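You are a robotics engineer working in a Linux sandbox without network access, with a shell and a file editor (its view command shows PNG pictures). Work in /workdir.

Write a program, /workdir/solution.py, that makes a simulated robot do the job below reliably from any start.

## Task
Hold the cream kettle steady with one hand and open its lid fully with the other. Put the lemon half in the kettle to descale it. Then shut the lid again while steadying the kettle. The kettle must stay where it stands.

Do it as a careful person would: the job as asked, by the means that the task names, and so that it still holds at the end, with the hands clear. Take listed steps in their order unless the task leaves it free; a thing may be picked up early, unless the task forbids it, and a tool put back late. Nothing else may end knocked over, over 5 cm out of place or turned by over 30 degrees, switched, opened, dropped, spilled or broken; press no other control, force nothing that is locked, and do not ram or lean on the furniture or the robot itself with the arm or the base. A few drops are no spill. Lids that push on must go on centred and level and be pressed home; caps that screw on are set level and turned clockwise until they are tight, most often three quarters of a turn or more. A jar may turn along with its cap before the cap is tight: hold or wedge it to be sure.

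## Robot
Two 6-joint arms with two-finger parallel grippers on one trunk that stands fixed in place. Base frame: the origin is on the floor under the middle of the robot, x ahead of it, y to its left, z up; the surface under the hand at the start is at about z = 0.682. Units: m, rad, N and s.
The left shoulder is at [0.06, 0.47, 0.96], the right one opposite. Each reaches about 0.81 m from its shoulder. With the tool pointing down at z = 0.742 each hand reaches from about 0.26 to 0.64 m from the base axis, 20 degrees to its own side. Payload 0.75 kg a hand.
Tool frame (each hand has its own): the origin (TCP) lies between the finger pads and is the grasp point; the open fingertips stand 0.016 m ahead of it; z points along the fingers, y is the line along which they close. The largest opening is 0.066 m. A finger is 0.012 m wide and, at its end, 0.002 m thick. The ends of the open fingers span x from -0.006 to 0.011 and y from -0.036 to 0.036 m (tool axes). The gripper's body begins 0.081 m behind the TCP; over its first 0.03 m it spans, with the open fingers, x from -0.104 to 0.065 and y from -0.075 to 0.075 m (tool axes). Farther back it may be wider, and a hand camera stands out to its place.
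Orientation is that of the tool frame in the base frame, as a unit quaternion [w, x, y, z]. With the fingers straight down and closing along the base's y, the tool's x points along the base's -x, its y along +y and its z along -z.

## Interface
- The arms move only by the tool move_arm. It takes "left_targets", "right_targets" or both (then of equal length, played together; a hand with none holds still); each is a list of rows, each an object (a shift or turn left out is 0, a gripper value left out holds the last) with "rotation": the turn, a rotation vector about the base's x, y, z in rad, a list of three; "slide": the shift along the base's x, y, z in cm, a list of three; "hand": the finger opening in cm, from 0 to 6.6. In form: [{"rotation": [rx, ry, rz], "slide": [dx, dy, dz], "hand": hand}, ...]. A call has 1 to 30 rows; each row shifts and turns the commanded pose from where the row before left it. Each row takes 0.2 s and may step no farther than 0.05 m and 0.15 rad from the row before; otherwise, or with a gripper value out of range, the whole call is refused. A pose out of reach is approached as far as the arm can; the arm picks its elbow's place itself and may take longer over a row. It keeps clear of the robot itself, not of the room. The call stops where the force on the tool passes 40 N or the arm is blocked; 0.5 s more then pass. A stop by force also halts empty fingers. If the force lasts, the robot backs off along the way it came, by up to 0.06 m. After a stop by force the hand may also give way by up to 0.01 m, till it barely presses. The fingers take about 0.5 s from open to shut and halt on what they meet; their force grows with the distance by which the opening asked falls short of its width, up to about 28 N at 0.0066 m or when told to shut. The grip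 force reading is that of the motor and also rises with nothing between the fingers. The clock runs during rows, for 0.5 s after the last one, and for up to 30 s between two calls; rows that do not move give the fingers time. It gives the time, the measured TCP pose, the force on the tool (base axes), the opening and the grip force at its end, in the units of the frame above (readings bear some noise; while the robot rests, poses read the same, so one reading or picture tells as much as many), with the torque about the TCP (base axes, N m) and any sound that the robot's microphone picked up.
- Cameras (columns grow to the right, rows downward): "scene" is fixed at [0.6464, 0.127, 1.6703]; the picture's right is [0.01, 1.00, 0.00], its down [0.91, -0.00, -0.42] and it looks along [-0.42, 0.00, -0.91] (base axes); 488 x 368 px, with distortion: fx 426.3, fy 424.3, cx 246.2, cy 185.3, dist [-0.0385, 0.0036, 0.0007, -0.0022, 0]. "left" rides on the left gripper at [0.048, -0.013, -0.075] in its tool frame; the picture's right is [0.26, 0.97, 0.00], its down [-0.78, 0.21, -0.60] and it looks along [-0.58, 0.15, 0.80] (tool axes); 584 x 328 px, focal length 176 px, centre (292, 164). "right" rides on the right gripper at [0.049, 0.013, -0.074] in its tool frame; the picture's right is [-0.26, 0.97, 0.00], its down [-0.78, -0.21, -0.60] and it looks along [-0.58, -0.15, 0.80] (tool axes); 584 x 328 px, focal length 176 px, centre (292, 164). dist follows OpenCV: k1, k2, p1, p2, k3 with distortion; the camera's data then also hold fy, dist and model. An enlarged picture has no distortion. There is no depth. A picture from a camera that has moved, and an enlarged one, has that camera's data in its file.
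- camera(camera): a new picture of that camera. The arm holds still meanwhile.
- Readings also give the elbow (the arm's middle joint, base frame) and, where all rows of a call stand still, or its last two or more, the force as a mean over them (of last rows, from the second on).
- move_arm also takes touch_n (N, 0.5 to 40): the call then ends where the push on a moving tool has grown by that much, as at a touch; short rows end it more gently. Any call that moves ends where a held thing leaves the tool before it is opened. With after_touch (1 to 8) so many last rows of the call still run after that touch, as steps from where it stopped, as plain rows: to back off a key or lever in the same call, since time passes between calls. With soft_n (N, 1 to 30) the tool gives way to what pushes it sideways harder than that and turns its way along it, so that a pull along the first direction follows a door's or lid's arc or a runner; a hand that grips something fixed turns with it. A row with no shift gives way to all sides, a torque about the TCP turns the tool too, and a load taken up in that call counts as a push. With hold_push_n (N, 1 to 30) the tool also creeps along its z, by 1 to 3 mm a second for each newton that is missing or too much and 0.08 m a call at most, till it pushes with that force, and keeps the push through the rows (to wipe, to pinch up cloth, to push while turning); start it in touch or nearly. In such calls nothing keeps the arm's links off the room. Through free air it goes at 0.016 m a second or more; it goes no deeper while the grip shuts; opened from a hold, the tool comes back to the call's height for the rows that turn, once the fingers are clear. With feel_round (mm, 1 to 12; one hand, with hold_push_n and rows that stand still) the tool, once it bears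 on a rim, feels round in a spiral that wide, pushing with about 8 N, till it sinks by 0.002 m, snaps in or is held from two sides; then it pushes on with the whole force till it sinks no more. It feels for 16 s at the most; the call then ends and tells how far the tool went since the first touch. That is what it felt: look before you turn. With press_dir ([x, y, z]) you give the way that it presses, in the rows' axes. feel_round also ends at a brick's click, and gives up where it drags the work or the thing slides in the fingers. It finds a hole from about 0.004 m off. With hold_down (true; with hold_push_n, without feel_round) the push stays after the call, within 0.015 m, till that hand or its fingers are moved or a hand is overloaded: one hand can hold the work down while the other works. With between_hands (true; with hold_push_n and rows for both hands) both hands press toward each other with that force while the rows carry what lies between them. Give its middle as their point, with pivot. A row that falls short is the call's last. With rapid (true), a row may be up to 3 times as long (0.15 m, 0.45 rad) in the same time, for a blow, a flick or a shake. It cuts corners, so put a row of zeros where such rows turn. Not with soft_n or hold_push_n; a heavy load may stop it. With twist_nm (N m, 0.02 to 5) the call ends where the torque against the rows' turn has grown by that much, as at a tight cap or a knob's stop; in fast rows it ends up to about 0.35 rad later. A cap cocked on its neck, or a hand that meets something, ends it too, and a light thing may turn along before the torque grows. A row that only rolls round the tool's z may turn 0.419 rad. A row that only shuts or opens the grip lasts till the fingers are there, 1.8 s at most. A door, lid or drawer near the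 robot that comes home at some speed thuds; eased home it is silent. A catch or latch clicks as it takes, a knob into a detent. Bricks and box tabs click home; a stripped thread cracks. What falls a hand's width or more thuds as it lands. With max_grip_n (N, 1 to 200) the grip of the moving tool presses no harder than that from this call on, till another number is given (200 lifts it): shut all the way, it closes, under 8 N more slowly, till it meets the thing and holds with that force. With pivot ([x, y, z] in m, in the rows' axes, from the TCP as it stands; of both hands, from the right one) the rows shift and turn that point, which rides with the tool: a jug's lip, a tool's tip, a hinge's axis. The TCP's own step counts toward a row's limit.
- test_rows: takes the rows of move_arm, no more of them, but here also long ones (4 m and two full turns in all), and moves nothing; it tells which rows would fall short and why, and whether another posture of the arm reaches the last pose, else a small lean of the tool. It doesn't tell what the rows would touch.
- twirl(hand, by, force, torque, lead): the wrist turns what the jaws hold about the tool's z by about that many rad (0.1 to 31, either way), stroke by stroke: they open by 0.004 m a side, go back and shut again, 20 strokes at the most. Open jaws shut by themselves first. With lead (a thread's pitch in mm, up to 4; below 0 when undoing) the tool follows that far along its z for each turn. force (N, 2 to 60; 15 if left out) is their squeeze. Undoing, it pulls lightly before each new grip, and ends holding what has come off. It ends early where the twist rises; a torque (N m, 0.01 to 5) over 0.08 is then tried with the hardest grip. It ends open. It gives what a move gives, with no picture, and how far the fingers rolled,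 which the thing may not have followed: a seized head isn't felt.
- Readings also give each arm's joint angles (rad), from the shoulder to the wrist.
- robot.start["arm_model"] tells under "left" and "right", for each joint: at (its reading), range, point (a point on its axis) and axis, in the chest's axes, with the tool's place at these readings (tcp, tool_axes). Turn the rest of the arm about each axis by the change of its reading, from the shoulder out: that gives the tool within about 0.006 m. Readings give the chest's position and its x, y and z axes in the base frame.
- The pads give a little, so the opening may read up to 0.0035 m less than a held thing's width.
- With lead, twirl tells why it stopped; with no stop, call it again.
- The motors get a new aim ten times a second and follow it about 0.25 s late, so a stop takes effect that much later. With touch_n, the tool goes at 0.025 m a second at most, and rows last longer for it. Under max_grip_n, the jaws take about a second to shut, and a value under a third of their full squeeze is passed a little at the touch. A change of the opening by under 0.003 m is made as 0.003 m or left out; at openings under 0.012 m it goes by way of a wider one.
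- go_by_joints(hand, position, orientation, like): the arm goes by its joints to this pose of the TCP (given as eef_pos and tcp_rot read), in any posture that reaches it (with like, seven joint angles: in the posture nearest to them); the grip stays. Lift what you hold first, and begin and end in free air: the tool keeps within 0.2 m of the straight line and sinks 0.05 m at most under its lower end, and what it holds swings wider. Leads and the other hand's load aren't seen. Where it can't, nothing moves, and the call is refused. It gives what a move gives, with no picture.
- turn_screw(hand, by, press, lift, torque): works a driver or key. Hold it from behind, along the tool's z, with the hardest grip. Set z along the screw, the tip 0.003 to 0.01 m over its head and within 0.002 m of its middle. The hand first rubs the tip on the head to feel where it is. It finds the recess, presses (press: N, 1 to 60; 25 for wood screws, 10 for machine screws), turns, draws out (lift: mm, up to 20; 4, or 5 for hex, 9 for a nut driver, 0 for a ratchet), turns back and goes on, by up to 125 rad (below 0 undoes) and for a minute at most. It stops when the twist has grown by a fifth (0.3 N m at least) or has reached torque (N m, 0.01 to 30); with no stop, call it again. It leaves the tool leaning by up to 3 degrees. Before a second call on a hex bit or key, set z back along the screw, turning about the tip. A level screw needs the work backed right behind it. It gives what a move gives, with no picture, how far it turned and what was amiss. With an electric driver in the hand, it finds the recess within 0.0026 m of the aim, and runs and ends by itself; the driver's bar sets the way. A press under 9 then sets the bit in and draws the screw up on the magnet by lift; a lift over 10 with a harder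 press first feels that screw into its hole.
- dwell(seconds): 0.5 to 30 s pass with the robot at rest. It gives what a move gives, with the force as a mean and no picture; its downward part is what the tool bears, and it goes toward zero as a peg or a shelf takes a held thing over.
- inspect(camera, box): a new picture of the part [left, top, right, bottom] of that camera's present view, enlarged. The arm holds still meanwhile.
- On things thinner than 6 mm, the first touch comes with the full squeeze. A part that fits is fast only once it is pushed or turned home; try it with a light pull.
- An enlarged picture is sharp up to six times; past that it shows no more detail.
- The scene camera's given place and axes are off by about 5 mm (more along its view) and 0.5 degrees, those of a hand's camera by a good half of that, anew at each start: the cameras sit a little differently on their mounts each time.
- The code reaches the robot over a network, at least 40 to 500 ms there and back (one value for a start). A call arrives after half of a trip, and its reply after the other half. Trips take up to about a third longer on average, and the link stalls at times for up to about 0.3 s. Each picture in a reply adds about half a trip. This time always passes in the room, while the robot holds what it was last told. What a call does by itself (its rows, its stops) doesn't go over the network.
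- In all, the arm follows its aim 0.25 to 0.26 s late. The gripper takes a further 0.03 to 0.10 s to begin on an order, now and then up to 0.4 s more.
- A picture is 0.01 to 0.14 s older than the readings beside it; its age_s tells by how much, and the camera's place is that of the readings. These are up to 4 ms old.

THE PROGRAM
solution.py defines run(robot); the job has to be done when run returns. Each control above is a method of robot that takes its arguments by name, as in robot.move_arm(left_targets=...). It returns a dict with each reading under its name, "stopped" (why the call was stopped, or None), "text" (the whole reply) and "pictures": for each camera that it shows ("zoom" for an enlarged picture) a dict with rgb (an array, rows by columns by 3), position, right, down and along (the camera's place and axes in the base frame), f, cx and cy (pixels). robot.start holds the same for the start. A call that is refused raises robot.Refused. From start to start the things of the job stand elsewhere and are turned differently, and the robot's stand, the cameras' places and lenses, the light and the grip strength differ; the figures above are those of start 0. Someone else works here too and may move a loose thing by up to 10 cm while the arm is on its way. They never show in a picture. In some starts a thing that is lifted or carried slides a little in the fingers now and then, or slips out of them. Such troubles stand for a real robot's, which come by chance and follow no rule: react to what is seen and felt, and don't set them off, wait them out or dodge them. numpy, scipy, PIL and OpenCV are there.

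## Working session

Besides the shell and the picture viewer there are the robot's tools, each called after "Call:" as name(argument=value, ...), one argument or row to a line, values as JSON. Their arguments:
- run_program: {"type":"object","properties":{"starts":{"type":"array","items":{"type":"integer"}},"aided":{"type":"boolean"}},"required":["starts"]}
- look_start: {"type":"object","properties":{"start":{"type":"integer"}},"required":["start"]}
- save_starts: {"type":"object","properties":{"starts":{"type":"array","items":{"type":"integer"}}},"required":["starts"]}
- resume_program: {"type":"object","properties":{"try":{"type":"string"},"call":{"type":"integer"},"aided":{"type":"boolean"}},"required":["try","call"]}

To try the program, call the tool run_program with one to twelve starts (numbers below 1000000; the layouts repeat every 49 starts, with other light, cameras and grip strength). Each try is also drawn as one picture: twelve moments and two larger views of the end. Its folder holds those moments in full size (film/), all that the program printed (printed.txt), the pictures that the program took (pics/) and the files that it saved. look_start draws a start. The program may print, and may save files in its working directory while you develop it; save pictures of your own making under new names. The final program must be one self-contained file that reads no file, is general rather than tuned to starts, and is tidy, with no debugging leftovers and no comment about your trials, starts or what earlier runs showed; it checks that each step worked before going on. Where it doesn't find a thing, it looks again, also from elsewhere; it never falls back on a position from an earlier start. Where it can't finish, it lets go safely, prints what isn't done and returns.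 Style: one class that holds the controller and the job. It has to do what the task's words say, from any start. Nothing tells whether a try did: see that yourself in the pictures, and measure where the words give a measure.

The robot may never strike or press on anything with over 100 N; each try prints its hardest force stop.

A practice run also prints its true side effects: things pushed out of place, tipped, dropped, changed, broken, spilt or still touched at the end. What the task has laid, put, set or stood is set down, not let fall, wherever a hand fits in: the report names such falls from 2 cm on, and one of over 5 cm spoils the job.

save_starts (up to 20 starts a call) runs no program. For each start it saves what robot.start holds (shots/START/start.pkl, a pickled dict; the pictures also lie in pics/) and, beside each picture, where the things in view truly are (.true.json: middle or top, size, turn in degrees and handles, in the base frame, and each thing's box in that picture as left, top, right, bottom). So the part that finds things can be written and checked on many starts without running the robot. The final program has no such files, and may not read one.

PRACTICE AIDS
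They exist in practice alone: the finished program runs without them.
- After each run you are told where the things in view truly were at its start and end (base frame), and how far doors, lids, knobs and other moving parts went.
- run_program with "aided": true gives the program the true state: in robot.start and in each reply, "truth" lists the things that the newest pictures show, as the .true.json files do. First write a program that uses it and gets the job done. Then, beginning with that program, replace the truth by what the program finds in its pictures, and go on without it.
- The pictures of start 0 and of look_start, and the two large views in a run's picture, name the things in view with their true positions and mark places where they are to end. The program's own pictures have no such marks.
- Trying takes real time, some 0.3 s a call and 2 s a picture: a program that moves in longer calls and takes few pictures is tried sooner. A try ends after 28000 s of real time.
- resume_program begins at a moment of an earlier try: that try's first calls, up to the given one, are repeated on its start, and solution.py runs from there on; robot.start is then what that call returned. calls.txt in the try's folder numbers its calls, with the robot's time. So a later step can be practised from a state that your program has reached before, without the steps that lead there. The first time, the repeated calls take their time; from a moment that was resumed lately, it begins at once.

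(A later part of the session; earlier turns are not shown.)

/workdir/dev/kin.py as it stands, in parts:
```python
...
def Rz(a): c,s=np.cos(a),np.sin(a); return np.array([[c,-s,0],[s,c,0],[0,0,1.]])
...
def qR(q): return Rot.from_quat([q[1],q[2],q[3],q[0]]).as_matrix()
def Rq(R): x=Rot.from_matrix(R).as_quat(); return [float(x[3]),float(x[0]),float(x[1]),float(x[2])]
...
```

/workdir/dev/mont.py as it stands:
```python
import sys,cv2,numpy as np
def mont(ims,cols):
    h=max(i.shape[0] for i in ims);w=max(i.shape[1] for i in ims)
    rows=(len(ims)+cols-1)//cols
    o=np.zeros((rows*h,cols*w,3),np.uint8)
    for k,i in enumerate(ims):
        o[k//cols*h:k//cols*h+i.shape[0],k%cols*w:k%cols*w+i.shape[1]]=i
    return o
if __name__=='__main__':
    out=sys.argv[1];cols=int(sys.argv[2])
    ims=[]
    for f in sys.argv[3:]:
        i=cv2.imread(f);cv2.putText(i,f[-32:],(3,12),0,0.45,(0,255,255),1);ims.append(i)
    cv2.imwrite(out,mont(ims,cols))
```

Call:
run_program(
  starts=[0],
  aided=true,
)

```text
start 0: the program ran to its end; ended at 13 s after 17 calls; force stops 0; side effects: none; picture: runs/004_start0/film.png
truly, at the start (base frame, m): kettle middle [0.421, 0.137, 0.78], turned -147.0 degrees; kettle lid middle [0.444, 0.152, 0.881], turned to -0.0 degrees (shut 0.0, open 82.0); lemon half middle [0.467, -0.033, 0.695], turned 85.0 degrees; lid middle [0.52, 0.365, 0.777], turned -81.0 degrees; kettle switch middle [0.348, 0.205, 0.704], turned to -0.0 degrees (shut 0.0, open 14.0)
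truly, at the end (base frame, m): kettle middle [0.421, 0.137, 0.78], turned -147.0 degrees; kettle lid middle [0.444, 0.152, 0.881], turned to -0.0 degrees (shut 0.0, open 82.0); lemon half middle [0.467, -0.033, 0.695], turned 85.0 degrees; kettle switch middle [0.348, 0.205, 0.704], turned to -0.0 degrees (shut 0.0, open 14.0); lid middle [0.52, 0.365, 0.777], turned -81.0 degrees; apricot jam jar middle [0.52, 0.365, 0.731], turned -81.0 degrees; lid middle [0.63, 0.41, 0.777], turned -75.0 degrees; strawberry jam jar middle [0.63, 0.41, 0.731], turned -75.0 degrees; slice of bread middle [0.449, 0.56, 0.694]; toaster browning dial middle [0.573, 0.59, 0.751], turned to 90.0 degrees (shut 0.0, open 180.0); bread tray middle [0.45, 0.63, 0.704], turned -90.0 degrees
truly, parts that move: kettle lid turns from 0 (shut) to 82 (open) degrees: -0 at the start, -0 to -0 on the way, -0 at the end; kettle switch turns from 0 (shut) to 14 (open) degrees: -0 at the start, -0 to -0 on the way, -0 at the end; toaster browning dial turns from 0 (shut) to 180 (open) degrees: 90 at the start, 90 to 90 on the way, 90 at the end
0.444 0.152 0.981] [0.18411111345061765, 0.3750077605222512, 0.9053488214479807, -0.07626132017485739]
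time: 6.5
left_eef_pos: [0.4441, 0.1543, 0.9792]
left_tcp_rot: [0.179, 0.372, 0.908, -0.073]
left_ft_force: [1.8, -1.8, 6.7]
left_wrist_torque: [0.34, 0.28, 0.0]
left_finger_gap: 0.066
left_grasp_force: 0.1
left_joint angles: [0.672, 0.246, 0.0, 1.569, 0.051, 0.939, -0.129]
left_elbow: [0.1621, 0.3888, 1.2371]
right_eef_pos: [0.2874, -0.0403, 1.0638]
right_tcp_rot: [-0.003, -0.001, 1.0, -0.007]
right_ft_force: [-4.4, -9.2, -5.0]
right_wrist_torque: [0.11, -0.13, 0.03]
right_finger_gap: 0.066
right_grasp_force: 0.1
right_joint angles: [1.084, 0.506, 0.0, 0.829, 0.0, 1.822, 1.082]
right_elbow: [0.152, -0.295, 1.1929]
chest position: [-0.0001, 0.0001, 0.9599]
chest axes: [[1.0, 0.0, 0.0], [0.0, 1.0, 0.0], [0.0, 0.0, 1.0]]
[0.384 0.252 0.941] [0.4702282018339785, 0.3804226065180614, 0.7608452130361228, -0.23511410091698925]
time: 9.8
left_eef_pos: [0.3829, 0.2508, 0.9317]
left_tcp_rot: [0.458, 0.384, 0.766, -0.238]
left_ft_force: [12.2, -3.4, -6.9]
left_wrist_torque: [-0.29, -0.11, -0.27]
left_finger_gap: 0.066
left_grasp_force: 0.0
left_joint angles: [0.335, -0.037, 0.0, 2.519, 2.082, 0.62, -2.475]
left_elbow: [0.1059, 0.454, 1.2621]
right_eef_pos: [0.2875, -0.0401, 1.0639]
right_tcp_rot: [-0.003, -0.001, 1.0, -0.007]
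right_ft_force: [-3.4, -6.4, -3.2]
right_wrist_torque: [0.11, -0.07, 0.01]
right_finger_gap: 0.066
right_grasp_force: 0.0
right_joint angles: [1.084, 0.506, 0.0, 0.827, 0.0, 1.822, 1.082]
right_elbow: [0.152, -0.295, 1.1929]
chest position: [-0.0001, 0.0001, 0.9599]
chest axes: [[1.0, 0.0, 0.0], [0.0, 1.0, 0.0], [0.0, 0.0, 1.0]]
[0.354 0.282 0.851] [0.26695544842419955, 0.7175926102089808, -0.3587963051044904, 0.5339108968483991]
time: 12.7
left_eef_pos: [0.3552, 0.2815, 0.8501]
left_tcp_rot: [0.265, 0.717, -0.362, 0.534]
left_ft_force: [5.3, -2.6, 5.4]
left_wrist_torque: [0.18, 0.12, 0.02]
left_finger_gap: 0.066
left_grasp_force: 0.1
left_joint angles: [0.195, 0.431, 0.0, 2.695, 2.407, 1.267, 0.002]
left_elbow: [0.236, 0.435, 1.2079]
right_eef_pos: [0.2875, -0.0401, 1.064]
right_tcp_rot: [-0.003, -0.001, 1.0, -0.007]
right_ft_force: [-3.0, -4.5, -2.9]
right_wrist_torque: [0.06, -0.04, -0.02]
right_finger_gap: 0.066
right_grasp_force: 0.0
right_joint angles: [1.084, 0.506, 0.0, 0.827, 0.0, 1.824, 1.082]
right_elbow: [0.152, -0.295, 1.1929]
chest position: [-0.0001, 0.0001, 0.9599]
chest axes: [[1.0, 0.0, 0.0], [0.0, 1.0, 0.0], [0.0, 0.0, 1.0]]
```

```bash
cd /workdir; ls -R runs/004_start0 | head -60; head -c 4500 runs/004_start0/printed.txt | cut -c1-900; cat runs/004_start0/calls.txt | cut -c1-200
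```

```text
runs/004_start0:
calls.txt
film
film.png
log.pkl
pics
printed.txt
solution.py

runs/004_start0/film:
00_0s.png
01_0s.png
02_6s.png
03_6s.png
04_6s.png
05_6s.png
06_13s.png
07_13s.png
08_13s.png
09_13s.png
10_13s.png
11_13s.png

runs/004_start0/pics:
000_left.json
000_left.png
000_right.json
000_right.png
000_scene.json
000_scene.png
001_zoom.json
001_zoom.png
002_zoom.json
002_zoom.png
011_left.json
011_left.png
012_zoom.json
012_zoom.png
014_left.json
014_left.png
015_zoom.json
015_zoom.png
018_left.json
018_left.png
019_zoom.json
019_zoom.png
/workdir/runs/004_start0 ['.link', 'solution.py', 'printed.txt', 'pics'] True 2 3.13.15 (main, Aug  5 2026, 12:25:43) [GCC 15.3.0]
['Refused', 'start']
[{'name': 'kettle', 'centre': [0.421, 0.137, 0.78], 'size': [0.219, 0.156, 0.196], 'yaw': -147.0, 'tilt': 0, 'foot_top_z': [0.682, 0.878], 'handles': [[0.342, 0.086, 0.795]]}, {'name': 'kettle lid', 'centre': [0.444, 0.152, 0.881], 'handles': [[0.458, 0.161, 0.904]], 'moves': 'turns', 'axis': [0.54, -0.84, 0.0], 'pivot': [0.395, 0.121, 0.881], 'now': -0.0, 'shut_open': [0.0, 82.0]}, {'name': 'lemon half', 'centre': [0.467, -0.033, 0.695], 'size': [0.053, 0.053, 0.026], 'yaw': 85.0, 'tilt': 0, 'foot_top_z': [0.682, 0.708]}, {'name': 'lid', 'centre': [0.52, 0.365, 0.777], 'size': [0.063, 0.062, 0.012], 'yaw': -81.0, 'tilt': 0, 'foot_top_z': [0.771, 0.783]}, {'name': 'kettle switch', 'centre': [0.348, 0.205, 0.704], 'handles': [[0.343, 0.207, 0.708]], 'moves': 'turns', 'axis': [-0.46, -0.89, 0.0], 'pivot': [0.383, 0.187, 0.704], 'now': -0.0, 'shut_open': [0.0, 14.0]}]
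None
2.95 times; it has an f, cx and cy of its own
{'position': array([0.6464, 0.127 , 1.6703]), 'right': array([0.005, 1.   , 0.   ]), 'down': array([ 0.908 , -0.0046, -0.419 ]), 'along': array([-0.419 ,  0.0021, -0.908 ]), 'f': 1256.1, 'cx': 202.6, 'cy': -58.5, 'age_s': 0.103} (372, 488, 3)
time: 1.2
left_eef_pos: [0.3515, 0.2786, 1.118]
left_tcp_rot: [-0.004, 0.0, 1.0, 0.003]
left_ft_force: [-12.5, 7.3, -12.0]
left_wrist_torque: [-0.15, -0.37, 0.07]
left_finger_gap: 0.066
left_grasp_force: 0.0
left_joint angles: [0.581, -0.01, 0.0, 1.391, 0.0, 1.773, 0.579]
left_elbow: [0.1071, 0.4389, 1.2609]
right_eef_pos: [0.2872, -0.0405, 1.0633]
right_tcp_rot: [-0.004, -0.001, 1.0, -0.008]
right_ft_force: [-7.3, -13.8, -9.1]
right_wrist_torque: [0.21, -0.13, -0.01]
right_finger_gap: 0.066
right_grasp_force: 0.0
right_joint angles: [1.084, 0.506, 0.0, 0.831, 0.0, 1.822, 1.082]
right_elbow: [0.1521, -0.295, 1.1941]
left joints allow a turn about the tool's z of: [3.491, -2.443]
chest position: [-0.0001, 0.0001, 0.9599]
chest axes: [[1.0, 0.0, 0.0], [0.0, 1.0, 0.0], [0.0, 0.0, 1.0]]
dict_keys(['stopped', 'text', 'time', 'left_eef_pos', 'left_tcp_rot', 'left_ft_force', 'left_wrist_torque', 'left_finger_gap', 'left_grasp_force', 'left_joint angles', 'left_elbow', 'right_eef_pos', 'right_tcp_rot', 'right_ft_force', 'right_wrist_torque', 'right_finger_gap', 'right_grasp_force', 'right_joint angles', 'right_elbow', "left joints allow a turn about the tool's z of", 'chest position', 'chest axes', 'truth', 'pictures']) []
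time: 2.2
left_eef_pos: [0.3524, 0.2785, 1.1175]
left_tcp_rot: [-0.004, 0.0, 1.0, 0.004]
left_ft_force: [-12.5, 7.0, -11.1]
left_mean force: [-12.29, 7.1, -11.04]
left_wrist_torque: [-0.15, -0.3, 0.01]
left_finger_gap: 0.066
left_grasp_force: 0.1
left_joint angles: [0.579, -0.007, 0.0, 1.388, 0.0, 1.773, 0.579]
left_elbow: [0.108, 0.4391, 1.2602]
right_eef_pos: [0.2872, -0.0405, 1.0635]
right_tcp_rot: [-0.003, -0.001, 1.0, -0.008]
right_ft_force: [-6.9, -13.0, -8.4]
right_mean force: [-7.02, -13.47, -8.16]
right_wrist_torque: [0.19, -0.11, 0.01]
right_finger_gap: 0.066
right_grasp_force: 0.0
right_joint angles: [1.084, 0.506, 0.0, 0.831, 0.0, 1.822, 1.082]
right_elbow: [0.1521, -0.295, 1.1941]
left joints allow a turn about the tool's z of: [3.491, -2.443]
chest position: [-0.0001, 0.0001, 0.9599]
chest axes: [[1.0, 0.0, 0.0], [0.0, 1.0, 0.0], [0.0, 0.0, 1.0]]
[0.3526, 0.2785, 1.1206]
[0.3525, 0.2786, 1.1229]
[0.3527, 0.2784, 1.1253]
{'stopped': None, 'text': 'left hand would fall short: row 1 (row 1: joint 5 at its end (1 is at the shoulder); short by 0.354 m and 0.0 rad; no clear posture reaches the last pose from here)', 'left hand would fall short': 'row 1 (row 1: joint 5 at its end (1 is at the shoulder); short by 0.354 m and 0.0 rad; no clear posture reaches the last pose from here)', 'truth': [{'name': 'kettle', 'centre': [0.421, 0.137, 0.78], 'size': [0.219, 0.156, 0.196], 'yaw': -147.0, 'tilt': 0, 'foot_top_z': [0.682, 0.878], 'handles': [[0.342, 0.086, 0.795]]}, {'name': 'kettle lid', 'centre': [0.444, 0.152, 0.881], 'handles': [[0.458, 0.161, 0.904]], 'moves': 'turns', 'axis': [0.54, -0.84, 0.0], 'pivot': [0.395, 0.121, 0.881], 'now': -0.0, 'shut_open': [0.0, 82.0]}, {'name': 'lemon half', 'centre': [0.467, -0.033, 0.695], 'size': [0.053, 0.053, 0.026], 'yaw':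 85.0, 'tilt': 0, 'foot_top_z': [0.682, 0.708]}
1 0.1 s inspect
2 0.2 s inspect
3 1.2 s move_arm
4 2.2 s move_arm
5 3.0 s move_arm
6 3.8 s move_arm
7 4.6 s move_arm
8 4.7 s test_rows
9 6.5 s go_by_joints
10 6.5 s camera
11 6.7 s inspect
12 9.8 s go_by_joints
13 9.9 s camera
14 10.0 s inspect
15 12.7 s go_by_joints
16 12.7 s camera
17 12.9 s inspect
```

View /workdir/runs/004_start0/film.png

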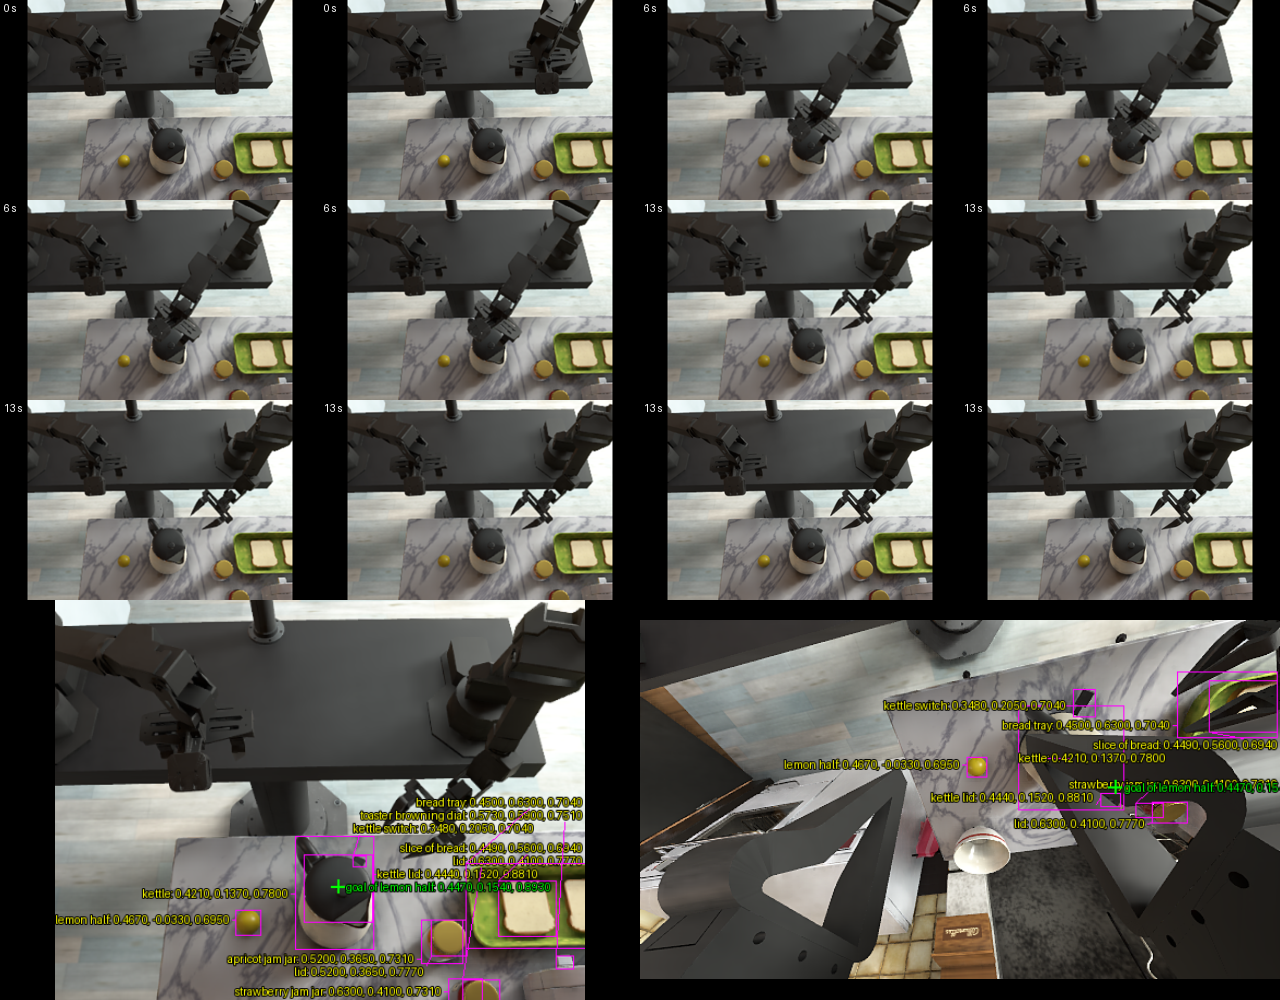

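```bash
cd /workdir; P=runs/004_start0/pics; python3 dev/mont.py dev/m1.png 3 $P/001_zoom.png $P/002_zoom.png $P/011_left.png $P/012_zoom.png $P/014_left.png $P/015_zoom.png $P/018_left.png $P/019_zoom.png; cat $P/012_zoom.json
```

```text
{"position": [0.384, 0.1965, 1.0286], "right": [0.5088, 0.8552, -0.0985], "down": [0.4939, -0.1962, 0.8471], "along": [0.7051, -0.4797, -0.5222], "f": 288.5, "cx": 292.0, "cy": 269.0, "age_s": 0.102}
```

View /workdir/dev/m1.png

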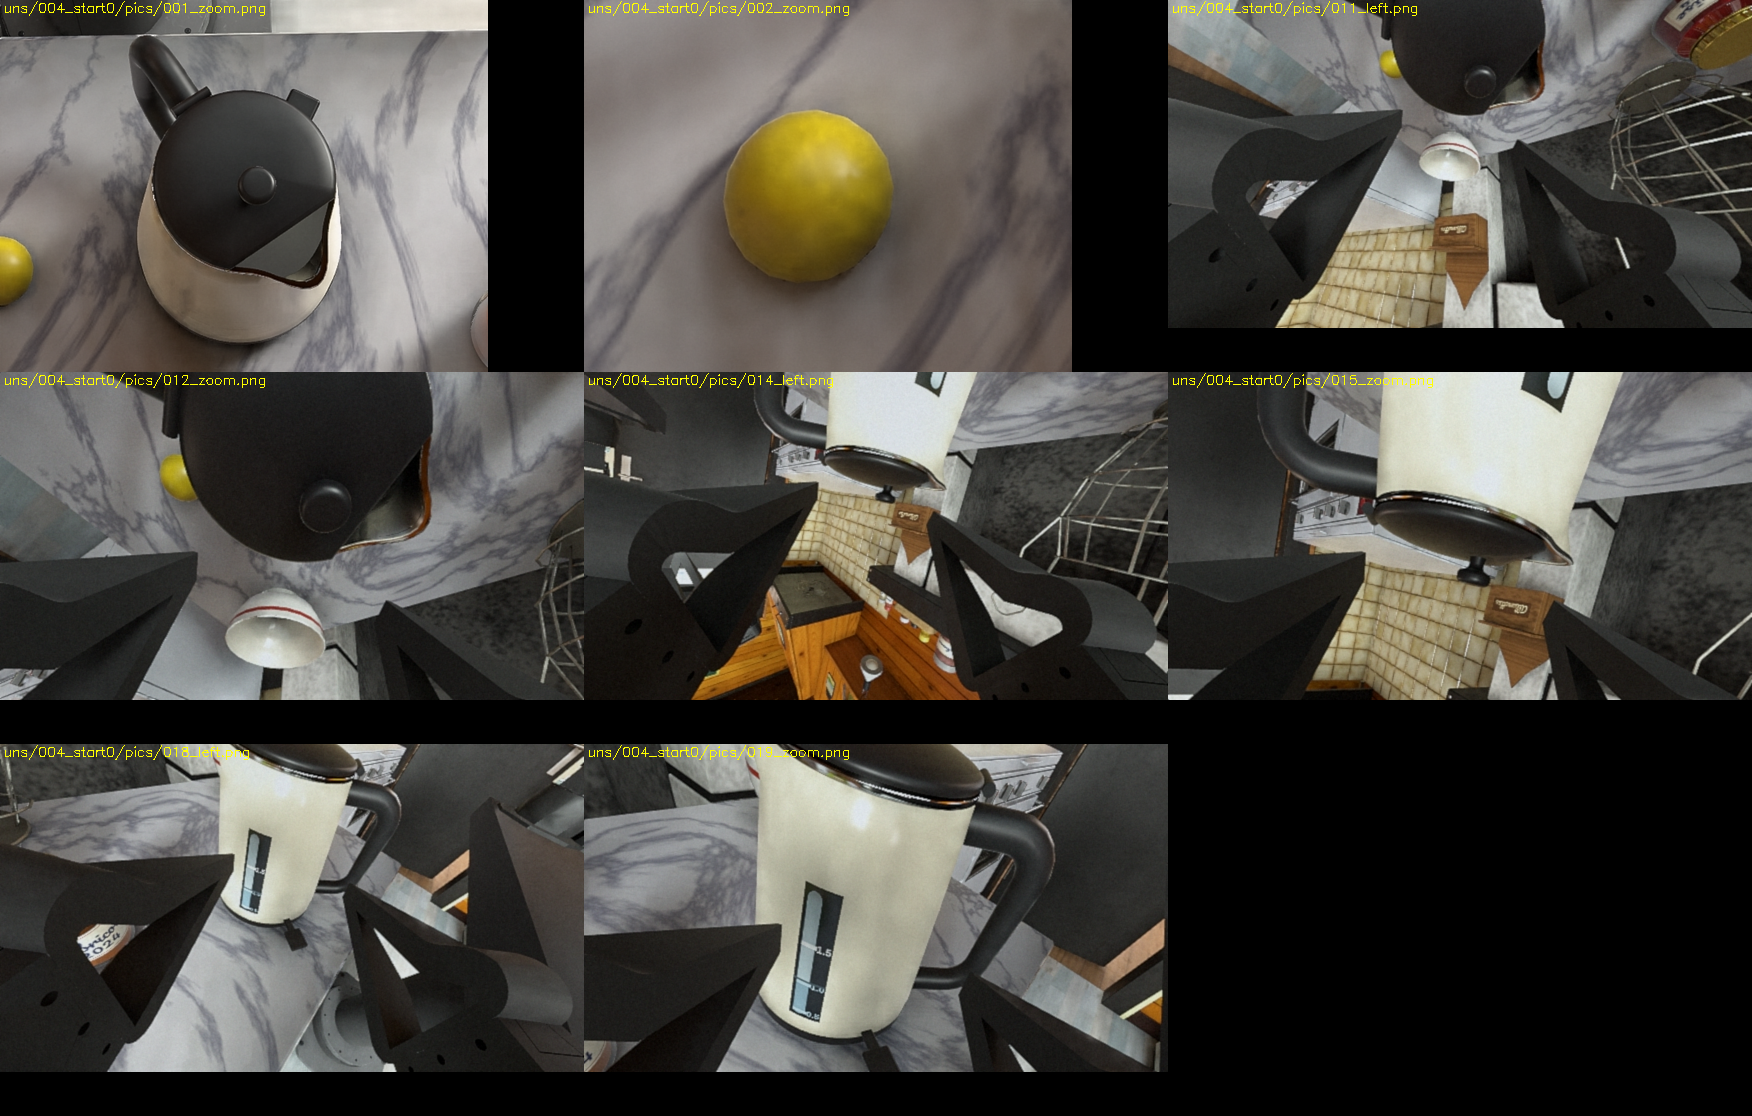

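```bash
cd /workdir; cat > dev/lib.py <<'E'
import numpy as np, pickle, sys
from scipy.spatial.transform import Rotation as Rot
from kin import *
def unit(v): v=np.array(v,float); return v/np.linalg.norm(v)
def frame(z,x):
    z=unit(z);x=np.array(x,float);x=unit(x-z*(x@z));return np.c_[x,np.cross(z,x),z]
def proj(pic,P):
    P=np.atleast_2d(P)-pic['position'];x=P@pic['right'];y=P@pic['down'];z=P@pic['along'];x=x/z;y=y/z
    if 'dist' in pic:
        k1,k2,p1,p2,k3=pic['dist'];r=x*x+y*y;g=1+k1*r+k2*r*r+k3*r**3
        x,y=x*g+2*p1*x*y+p2*(r+2*x*x),y*g+p1*(r+2*y*y)+2*p2*x*y
    return np.c_[pic['cx']+pic['f']*x,pic['cy']+pic.get('fy',pic['f'])*y]
def ktruth(truth):
    th={t['name']:t for t in truth};k=th['kettle']
    yaw=np.radians(k['yaw']);u=np.array([np.cos(yaw),np.sin(yaw),0])
    A=np.array(k['centre'])-0.0315*u;A[2]=k['foot_top_z'][0]
    return A,yaw
class Bot:
    def __init__(s,robot): s.r=robot;s.last=robot.start;s.log=[]
    def pose(s,h): return np.array(s.last[h+'_eef_pos']),qR(s.last[h+'_tcp_rot'])
    def keep(s,r):
        if 'left_eef_pos' in r: s.last=r
        return r
    def joints(s,h,p,R,like=None):
        kw={} if like is None else {'like':list(map(float,like))}
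        return s.keep(s.r.go_by_joints(hand=h,position=list(map(float,p)),orientation=Rq(R),**kw))
    def rows(s,h,rows,**kw):
        for i in range(0,len(rows),30):
            r=s.keep(s.r.move_arm(**{h+'_targets':rows[i:i+30]},**kw))
            if r['stopped']: print('STOPPED',r['stopped']);break
        return r
    def line(s,h,p,R,step=0.03,rstep=0.12,hand=None,**kw):
        p0,R0=s.pose(h);d=p-p0;w=Rot.from_matrix(R@R0.T).as_rotvec()
        n=int(max(1,np.ceil(np.linalg.norm(d)/step),np.ceil(np.linalg.norm(w)/rstep)))
        row={'slide':list(map(float,d*100/n)),'rotation':list(map(float,w/n))}
        if hand is not None: row['hand']=hand
        return s.rows(h,[row]*n,**kw)
    def shot(s,cam,box=None,tag=None):
        r=s.r.camera(camera=cam) if box is None else s.r.inspect(camera=cam,box=[int(b) for b in box])
        pic=r['pictures'][cam if box is None else 'zoom']
        s.log.append(dict(cam=cam,tag=tag,pic=pic,truth=r.get('truth'),state={k:v for k,v in s.last.items() if k not in('pictures','text','truth','arm_model')}))
        s.truth=r.get('truth')
        return pic
    def around(s,cam,pic,P,tag=None,m=4):
        uv=proj(pic,P);H,W=pic['rgb'].shape[:2]
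        b=[max(0,uv[:,0].min()-m),max(0,uv[:,1].min()-m),min(W,uv[:,0].max()+m),min(H,uv[:,1].max()+m)]
        return s.shot(cam,b,tag)
    def save(s): pickle.dump(s.log,open('log.pkl','wb'))
    def show(s,h,t=''):
        L=s.last;print(t,h,L[h+'_eef_pos'],'F',L[h+'_ft_force'],'T',L[h+'_wrist_torque'],'gap',L[h+'_finger_gap'],L[h+'_grasp_force'],'stop',L['stopped'])
E
cat > solution.py <<'E'
import sys; sys.path.insert(0,'/workdir/dev')
from lib import *
def run(robot):
    b=Bot(robot);A,yaw=ktruth(robot.start['truth']);K=Rz(yaw)
    def W(p): return A+np.array(p,float)@K.T
    box=W([[u,v,z] for u in(-.09,.15) for v in (-.08,.08) for z in (0,.24)])
    pic=b.shot('scene');b.around('scene',pic,box)
    h='right'
    for v,z,dz in[(0.22,0.28,-0.25),(0.22,0.22,0.0),(0.2,0.16,0.0),(0.13,0.18,0.1)]:
        R=frame(K@[0,-1,dz],[0,0,-1]);p=W([0.03,v,z])
        try: b.joints(h,p,R)
        except robot.Refused as e: print(e);continue
        b.show(h)
        pic=b.shot(h);b.around(h,pic,box)
        b.around(h,pic,W([[u,0,z] for u in(-.09,.04) for z in (.17,.25)]),m=10)
        b.around(h,pic,W([[u,0,z] for u in(.03,.15) for z in (.14,.23)]),m=10)
    b.save()
E
```

```text
(no output)
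```

Call:
run_program(
  starts=[36],
  aided=true,
)

```text
start 36: the program ran to its end; ended at 17 s after 22 calls; force stops 0; side effects: none; picture: runs/005_start36/film.png
truly, at the start (base frame, m): kettle middle [0.423, 0.164, 0.78], turned 152.0 degrees; kettle lid middle [0.448, 0.15, 0.881], turned to -0.0 degrees (shut 0.0, open 82.0); lemon half middle [0.5, -0.066, 0.695], turned -69.0 degrees; lid middle [0.52, 0.365, 0.777], turned -81.0 degrees; lid middle [0.63, 0.41, 0.777], turned -76.0 degrees; apricot jam jar middle [0.52, 0.365, 0.731], turned -81.0 degrees; kettle switch middle [0.448, 0.26, 0.704], turned to -0.0 degrees (shut 0.0, open 14.0); strawberry jam jar middle [0.63, 0.41, 0.731], turned -76.0 degrees; slice of bread middle [0.449, 0.56, 0.694]; toaster lever middle [0.67, 0.601, 0.808], slid to -0.0 (shut 0.0, open 0.06); wire hen ornament middle [0.775, 0.41, 0.874], turned -90.0 degrees
truly, at the end (base frame, m): kettle middle [0.423, 0.164, 0.78], turned 152.0 degrees; kettle lid middle [0.448, 0.15, 0.881], turned to -0.0 degrees (shut 0.0, open 82.0); lemon half middle [0.5, -0.066, 0.695], turned -69.0 degrees; kettle switch middle [0.448, 0.26, 0.704], turned to -0.0 degrees (shut 0.0, open 14.0); lid middle [0.52, 0.365, 0.777], turned -81.0 degrees; lid middle [0.63, 0.41, 0.777], turned -76.0 degrees; apricot jam jar middle [0.52, 0.365, 0.731], turned -81.0 degrees; mixing bowl middle [0.72, -0.06, 0.728], turned -90.0 degrees; strawberry jam jar middle [0.63, 0.41, 0.731], turned -76.0 degrees; slice of bread middle [0.449, 0.56, 0.694]; toaster lever middle [0.67, 0.601, 0.808], slid to -0.0 (shut 0.0, open 0.06); wire hen ornament middle [0.775, 0.41, 0.874], turned -90.0 degrees
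truly, parts that move: kettle lid turns from 0 (shut) to 82 (open) degrees: -0 at the start, -0 to -0 on the way, -0 at the end; kettle switch turns from 0 (shut) to 14 (open) degrees: -0 at the start, -0 to -0 on the way, -0 at the end; toaster lever slides from 0 (shut) to 60 (open) mm: -0 at the start, -0 to -0 on the way, -0 at the end
 right [0.3201, -0.03, 0.9426] F [7.0, 13.6, -6.4] T [-0.29, 0.15, -0.02] gap 0.0661 0.1 stop None
 right [0.3201, -0.0296, 0.9006] F [2.8, 5.5, 5.5] T [-0.3, 0.15, 0.1] gap 0.0661 0.2 stop None
 right [0.329, -0.0174, 0.8362] F [-3.9, -8.5, 9.8] T [-0.33, 0.16, 0.06] gap 0.0661 0.0 stop None
 right [0.3618, 0.0438, 0.8541] F [-6.4, -11.9, 9.0] T [0.23, -0.24, 0.11] gap 0.0661 0.1 stop None
```

```bash
cd /workdir; python3 - <<'E'
import json,collections
d=collections.defaultdict(set)
for s in range(49):
    for c in ['left','right','scene']:
        for t in json.load(open(f'shots/{s}/pics/000_{c}.true.json'))['things']:
            if not t['name'].startswith(('kettle','lemon')): d[t['name']].add((tuple(t['centre']),tuple(t.get('size',[]))))
for k,v in d.items(): print(k,v)
E
cat > dev/ov.py <<'E'
import sys; sys.path.insert(0,'/workdir/dev')
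from lib import *
import cv2
from mont import mont
log=pickle.load(open(sys.argv[1]+'/log.pkl','rb'))
idx=list(map(int,sys.argv[3:])) or range(len(log))
ims=[]
for i in idx:
    e=log[i];im=e['pic']['rgb'][:,:,::-1].copy()
    im=(255*(im/255.)**0.7).astype(np.uint8)
    try:
        for t in e['truth']:
            if t['name'] in('kettle','kettle lid','lemon half'):
                for p in t.get('handles',[])+([t['pivot']] if 'pivot' in t else [])+([t['centre']] if t['name']=='lemon half' else []):
                    u=proj(e['pic'],np.array(p))[0]; cv2.drawMarker(im,(int(u[0]),int(u[1])),(0,0,255),0,8)
    except Exception as x: print(x)
    cv2.putText(im,f"{i} {e['cam']} {e['tag'] or ''}",(3,12),0,0.45,(0,255,255),1);ims.append(im)
cv2.imwrite('/workdir/dev/m1.png',mont(ims,int(sys.argv[2])))
E
python3 dev/ov.py runs/005_start36 3 1 3 4 7 8 9 11 15 16
```

```text
lid {((0.63, 0.41, 0.777), (0.063, 0.062, 0.012)), ((0.52, 0.365, 0.777), (0.063, 0.062, 0.012)), ((0.52, 0.315, 0.777), (0.063, 0.062, 0.012)), ((0.63, 0.36, 0.777), (0.063, 0.062, 0.012)), ((0.57, 0.315, 0.777), (0.063, 0.062, 0.012)), ((0.47, 0.265, 0.777), (0.063, 0.062, 0.012)), ((0.52, 0.215, 0.777), (0.063, 0.062, 0.012)), ((0.68, 0.36, 0.777), (0.063, 0.062, 0.012)), ((0.57, 0.265, 0.777), (0.063, 0.062, 0.012)), ((0.63, 0.31, 0.777), (0.063, 0.062, 0.012)), ((0.57, 0.365, 0.777), (0.063, 0.062, 0.012)), ((0.52, 0.265, 0.777), (0.063, 0.062, 0.012))}
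apricot jam jar {((0.47, 0.265, 0.731), (0.074, 0.074, 0.098)), ((0.52, 0.365, 0.731), (0.074, 0.074, 0.098)), ((0.52, 0.265, 0.731), (0.074, 0.074, 0.098)), ((0.57, 0.315, 0.731), (0.074, 0.074, 0.098)), ((0.57, 0.365, 0.731), (0.074, 0.074, 0.098)), ((0.52, 0.215, 0.731), (0.074, 0.074, 0.098)), ((0.52, 0.315, 0.731), (0.074, 0.074, 0.098))}
strawberry jam jar {((0.63, 0.41, 0.731), (0.074, 0.074, 0.098)), ((0.63, 0.31, 0.731), (0.074, 0.074, 0.098)), ((0.63, 0.36, 0.731), (0.074, 0.074, 0.098)), ((0.68, 0.36, 0.731), (0.074, 0.074, 0.098))}
slice of bread {((0.499, 0.51, 0.694), ()), ((0.449, 0.46, 0.694), ()), ((0.449, 0.51, 0.694), ()), ((0.449, 0.56, 0.694), ())}
toaster lever {((0.67, 0.601, 0.808), ()), ((0.72, 0.551, 0.808), ())}
toaster browning dial {((0.573, 0.54, 0.751), ()), ((0.623, 0.54, 0.751), ())}
wire hen ornament {((0.775, 0.41, 0.874), (0.372, 0.12, 0.384))}
bread tray {((0.5, 0.58, 0.704), (0.4, 0.17, 0.045))}
```

View /workdir/dev/m1.png

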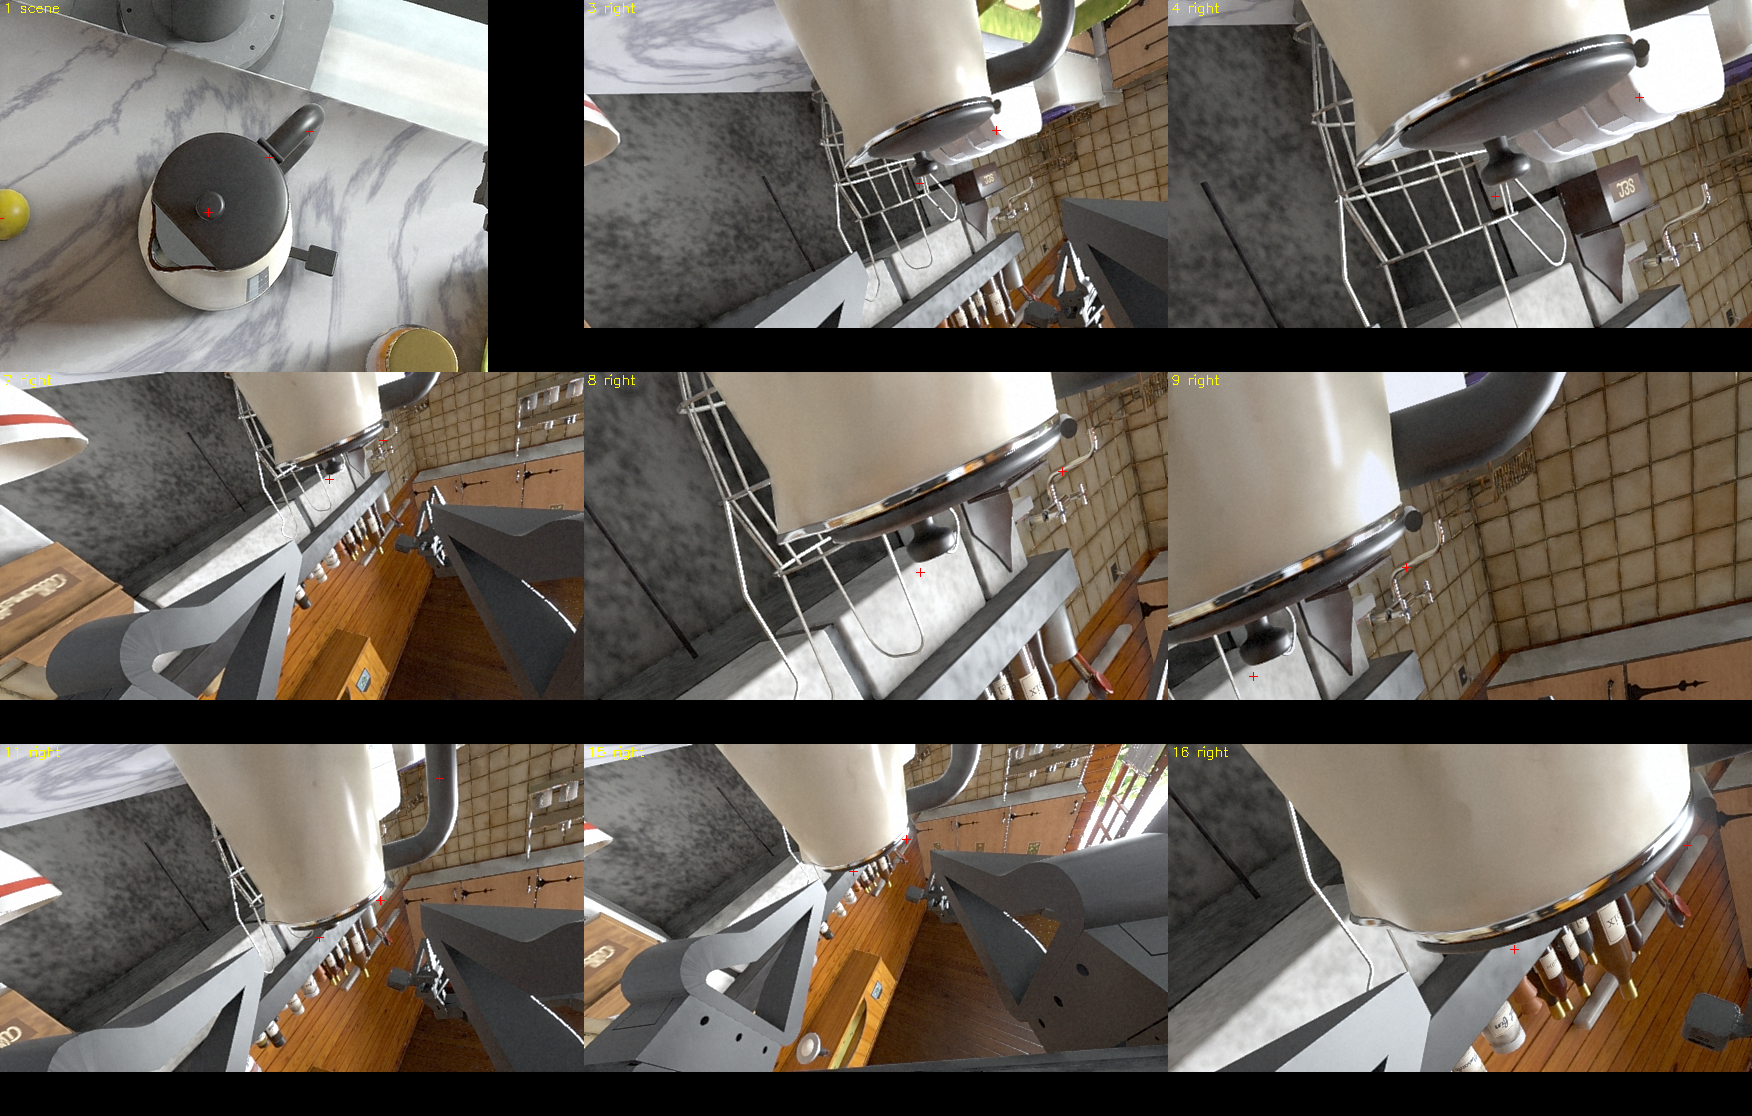

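```bash
cd /workdir; cat > dev/rect.py <<'E'
import sys; sys.path.insert(0,'/workdir/dev')
from lib import *
import cv2
from mont import mont
def fix(pic,P,uv):
    d=unit(P-pic['position']);M=np.c_[pic['right'],pic['down'],pic['along']]
    o=unit(M@[(uv[0]-pic['cx'])/pic['f'],(uv[1]-pic['cy'])/pic['f'],1]);ax=np.cross(o,d);R=Rot.from_rotvec(ax).as_matrix();print(np.degrees(ax))
    p=dict(pic);p['right'],p['down'],p['along']=(R@M).T;return p
def rect(pic,A,K,u0=-.1,u1=.16,z0=-.01,z1=.25,s=3000):
    u,z=np.meshgrid(np.arange(u0,u1,1/s),np.arange(z1,z0,-1/s));P=A+np.c_[u.ravel(),0*u.ravel(),z.ravel()]@K.T
    uv=proj(pic,P).astype(np.float32);im=cv2.remap(pic['rgb'][:,:,::-1],uv[:,0].reshape(u.shape)-.5,uv[:,1].reshape(u.shape)-.5,cv2.INTER_CUBIC)
    im=(255*(im/255.)**0.7).astype(np.uint8)
    for a in np.arange(-.1,.26,.02):
        for b in np.arange(0,.26,.02): cv2.circle(im,(int((a-u0)*s),int((z1-b)*s)),1,(0,0,255),-1)
        cv2.putText(im,f'{a*100:.0f}',(int((a-u0)*s)-5,12),0,.4,(0,255,0));cv2.putText(im,f'{a*100:.0f}',(0,int((z1-a)*s)+4),0,.4,(0,255,0))
    return im
log=pickle.load(open('runs/005_start36/log.pkl','rb'));A,yaw=ktruth(log[0]['truth']);K=Rz(yaw)
P=A+K@[.0615,.014,.199]
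ims=[rect(fix(log[8]['pic'],P,(485,56)),A,K),rect(fix(log[11]['pic'],P,(385,136)),A,K)]
l2=pickle.load(open('runs/004_start0/log.pkl','rb'));A,yaw=ktruth(l2[0]['truth']);K=Rz(yaw)
ims.append(rect(fix(l2[-1]['pictures']['zoom'],A+K@[.0615,-.014,.199],(403,37)),A,K))
cv2.imwrite('dev/m1.png',mont(ims,3))
E
python3 dev/rect.py
```

```text
[ 2.84880462 -1.19115497 -0.90000436]
[ 4.28786112 -1.46729157 -1.13846998]
[-0.53434361  0.77937145 -5.20694581]
```

View /workdir/dev/m1.png

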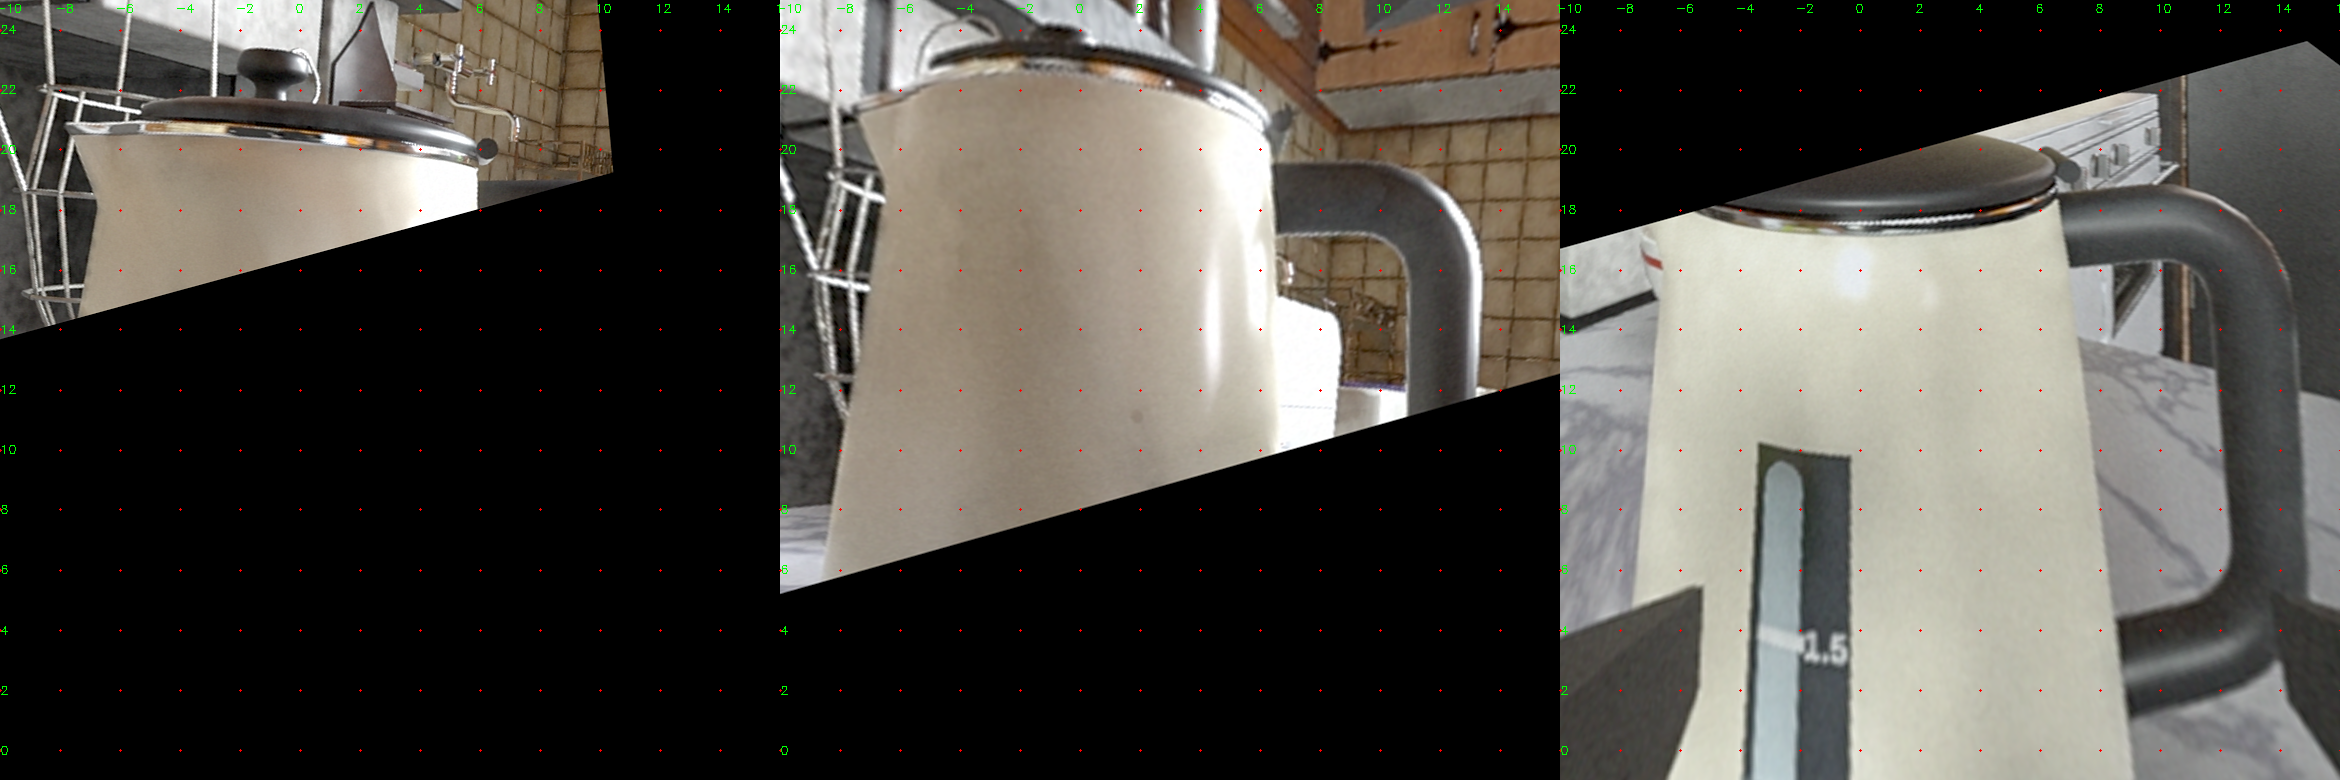

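```bash
cd /workdir; cat > solution.py <<'E'
import sys; sys.path.insert(0,'/workdir/dev')
from lib import *
def run(robot):
    b=Bot(robot);A,yaw=ktruth(robot.start['truth']);K=Rz(yaw)
    def W(p): return A+np.array(p,float)@K.T
    b.joints('left',[0.3,0.45,1.1],frame([0.3,0,-1],[-1,0,0]))
    sc=b.shot('scene');h='right'
    p=np.array([0.45,0.03,1.1]);z=unit([0.39,0.5,0])
    for x in([0,0,-1],np.cross(z,[0,0,1])):
        R=frame(z,x);b.joints(h,p,R)
        for g in (6.6,0):
            b.rows(h,[{'hand':g}]*3)
            b.around('scene',sc,p+np.array([[a,c,d] for a in(-.11,.11) for c in (-.11,.11) for d in(-.2,.03)])@R.T,'grip')
            b.shot(h,tag='fing')
    b.rows(h,[{'hand':6.6}]*3)
    b.joints('right',[0.3,-0.45,1.1],frame([0.3,0,-1],[-1,0,0]))
    b.shot('scene')
    box=W([[u,v,z] for u in(-.09,.15) for v in (-.08,.08) for z in (0,.24)])
    b.around('scene',sc,box,'fit')
    for h in('left','right'):
        home=b.pose(h)
        for tgt,d in (([-.0125,0,.222],.07),([-.0125,0,.222],.14),([.11,0,.18],.12)):
          for el,daz in((75,0),(50,30),(50,-30),(30,0)):
            T=W(tgt);az=np.arctan2(*(T-SH[h])[1::-1])+np.radians(daz);e=np.radians(el)
            z=np.array([np.cos(az)*np.cos(e),np.sin(az)*np.cos(e),-np.sin(e)])
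            R=frame(z,[0,0,-1]);p=T-d*z;p[2]=max(p[2],0.97)
            if not ik(h,p,R): continue
            try: b.joints(h,p,R)
            except robot.Refused as e: print(e);continue
            b.shot(h,tag='fit')
        b.joints(h,*home)
    b.save()
E
```

```text
(no output)
```

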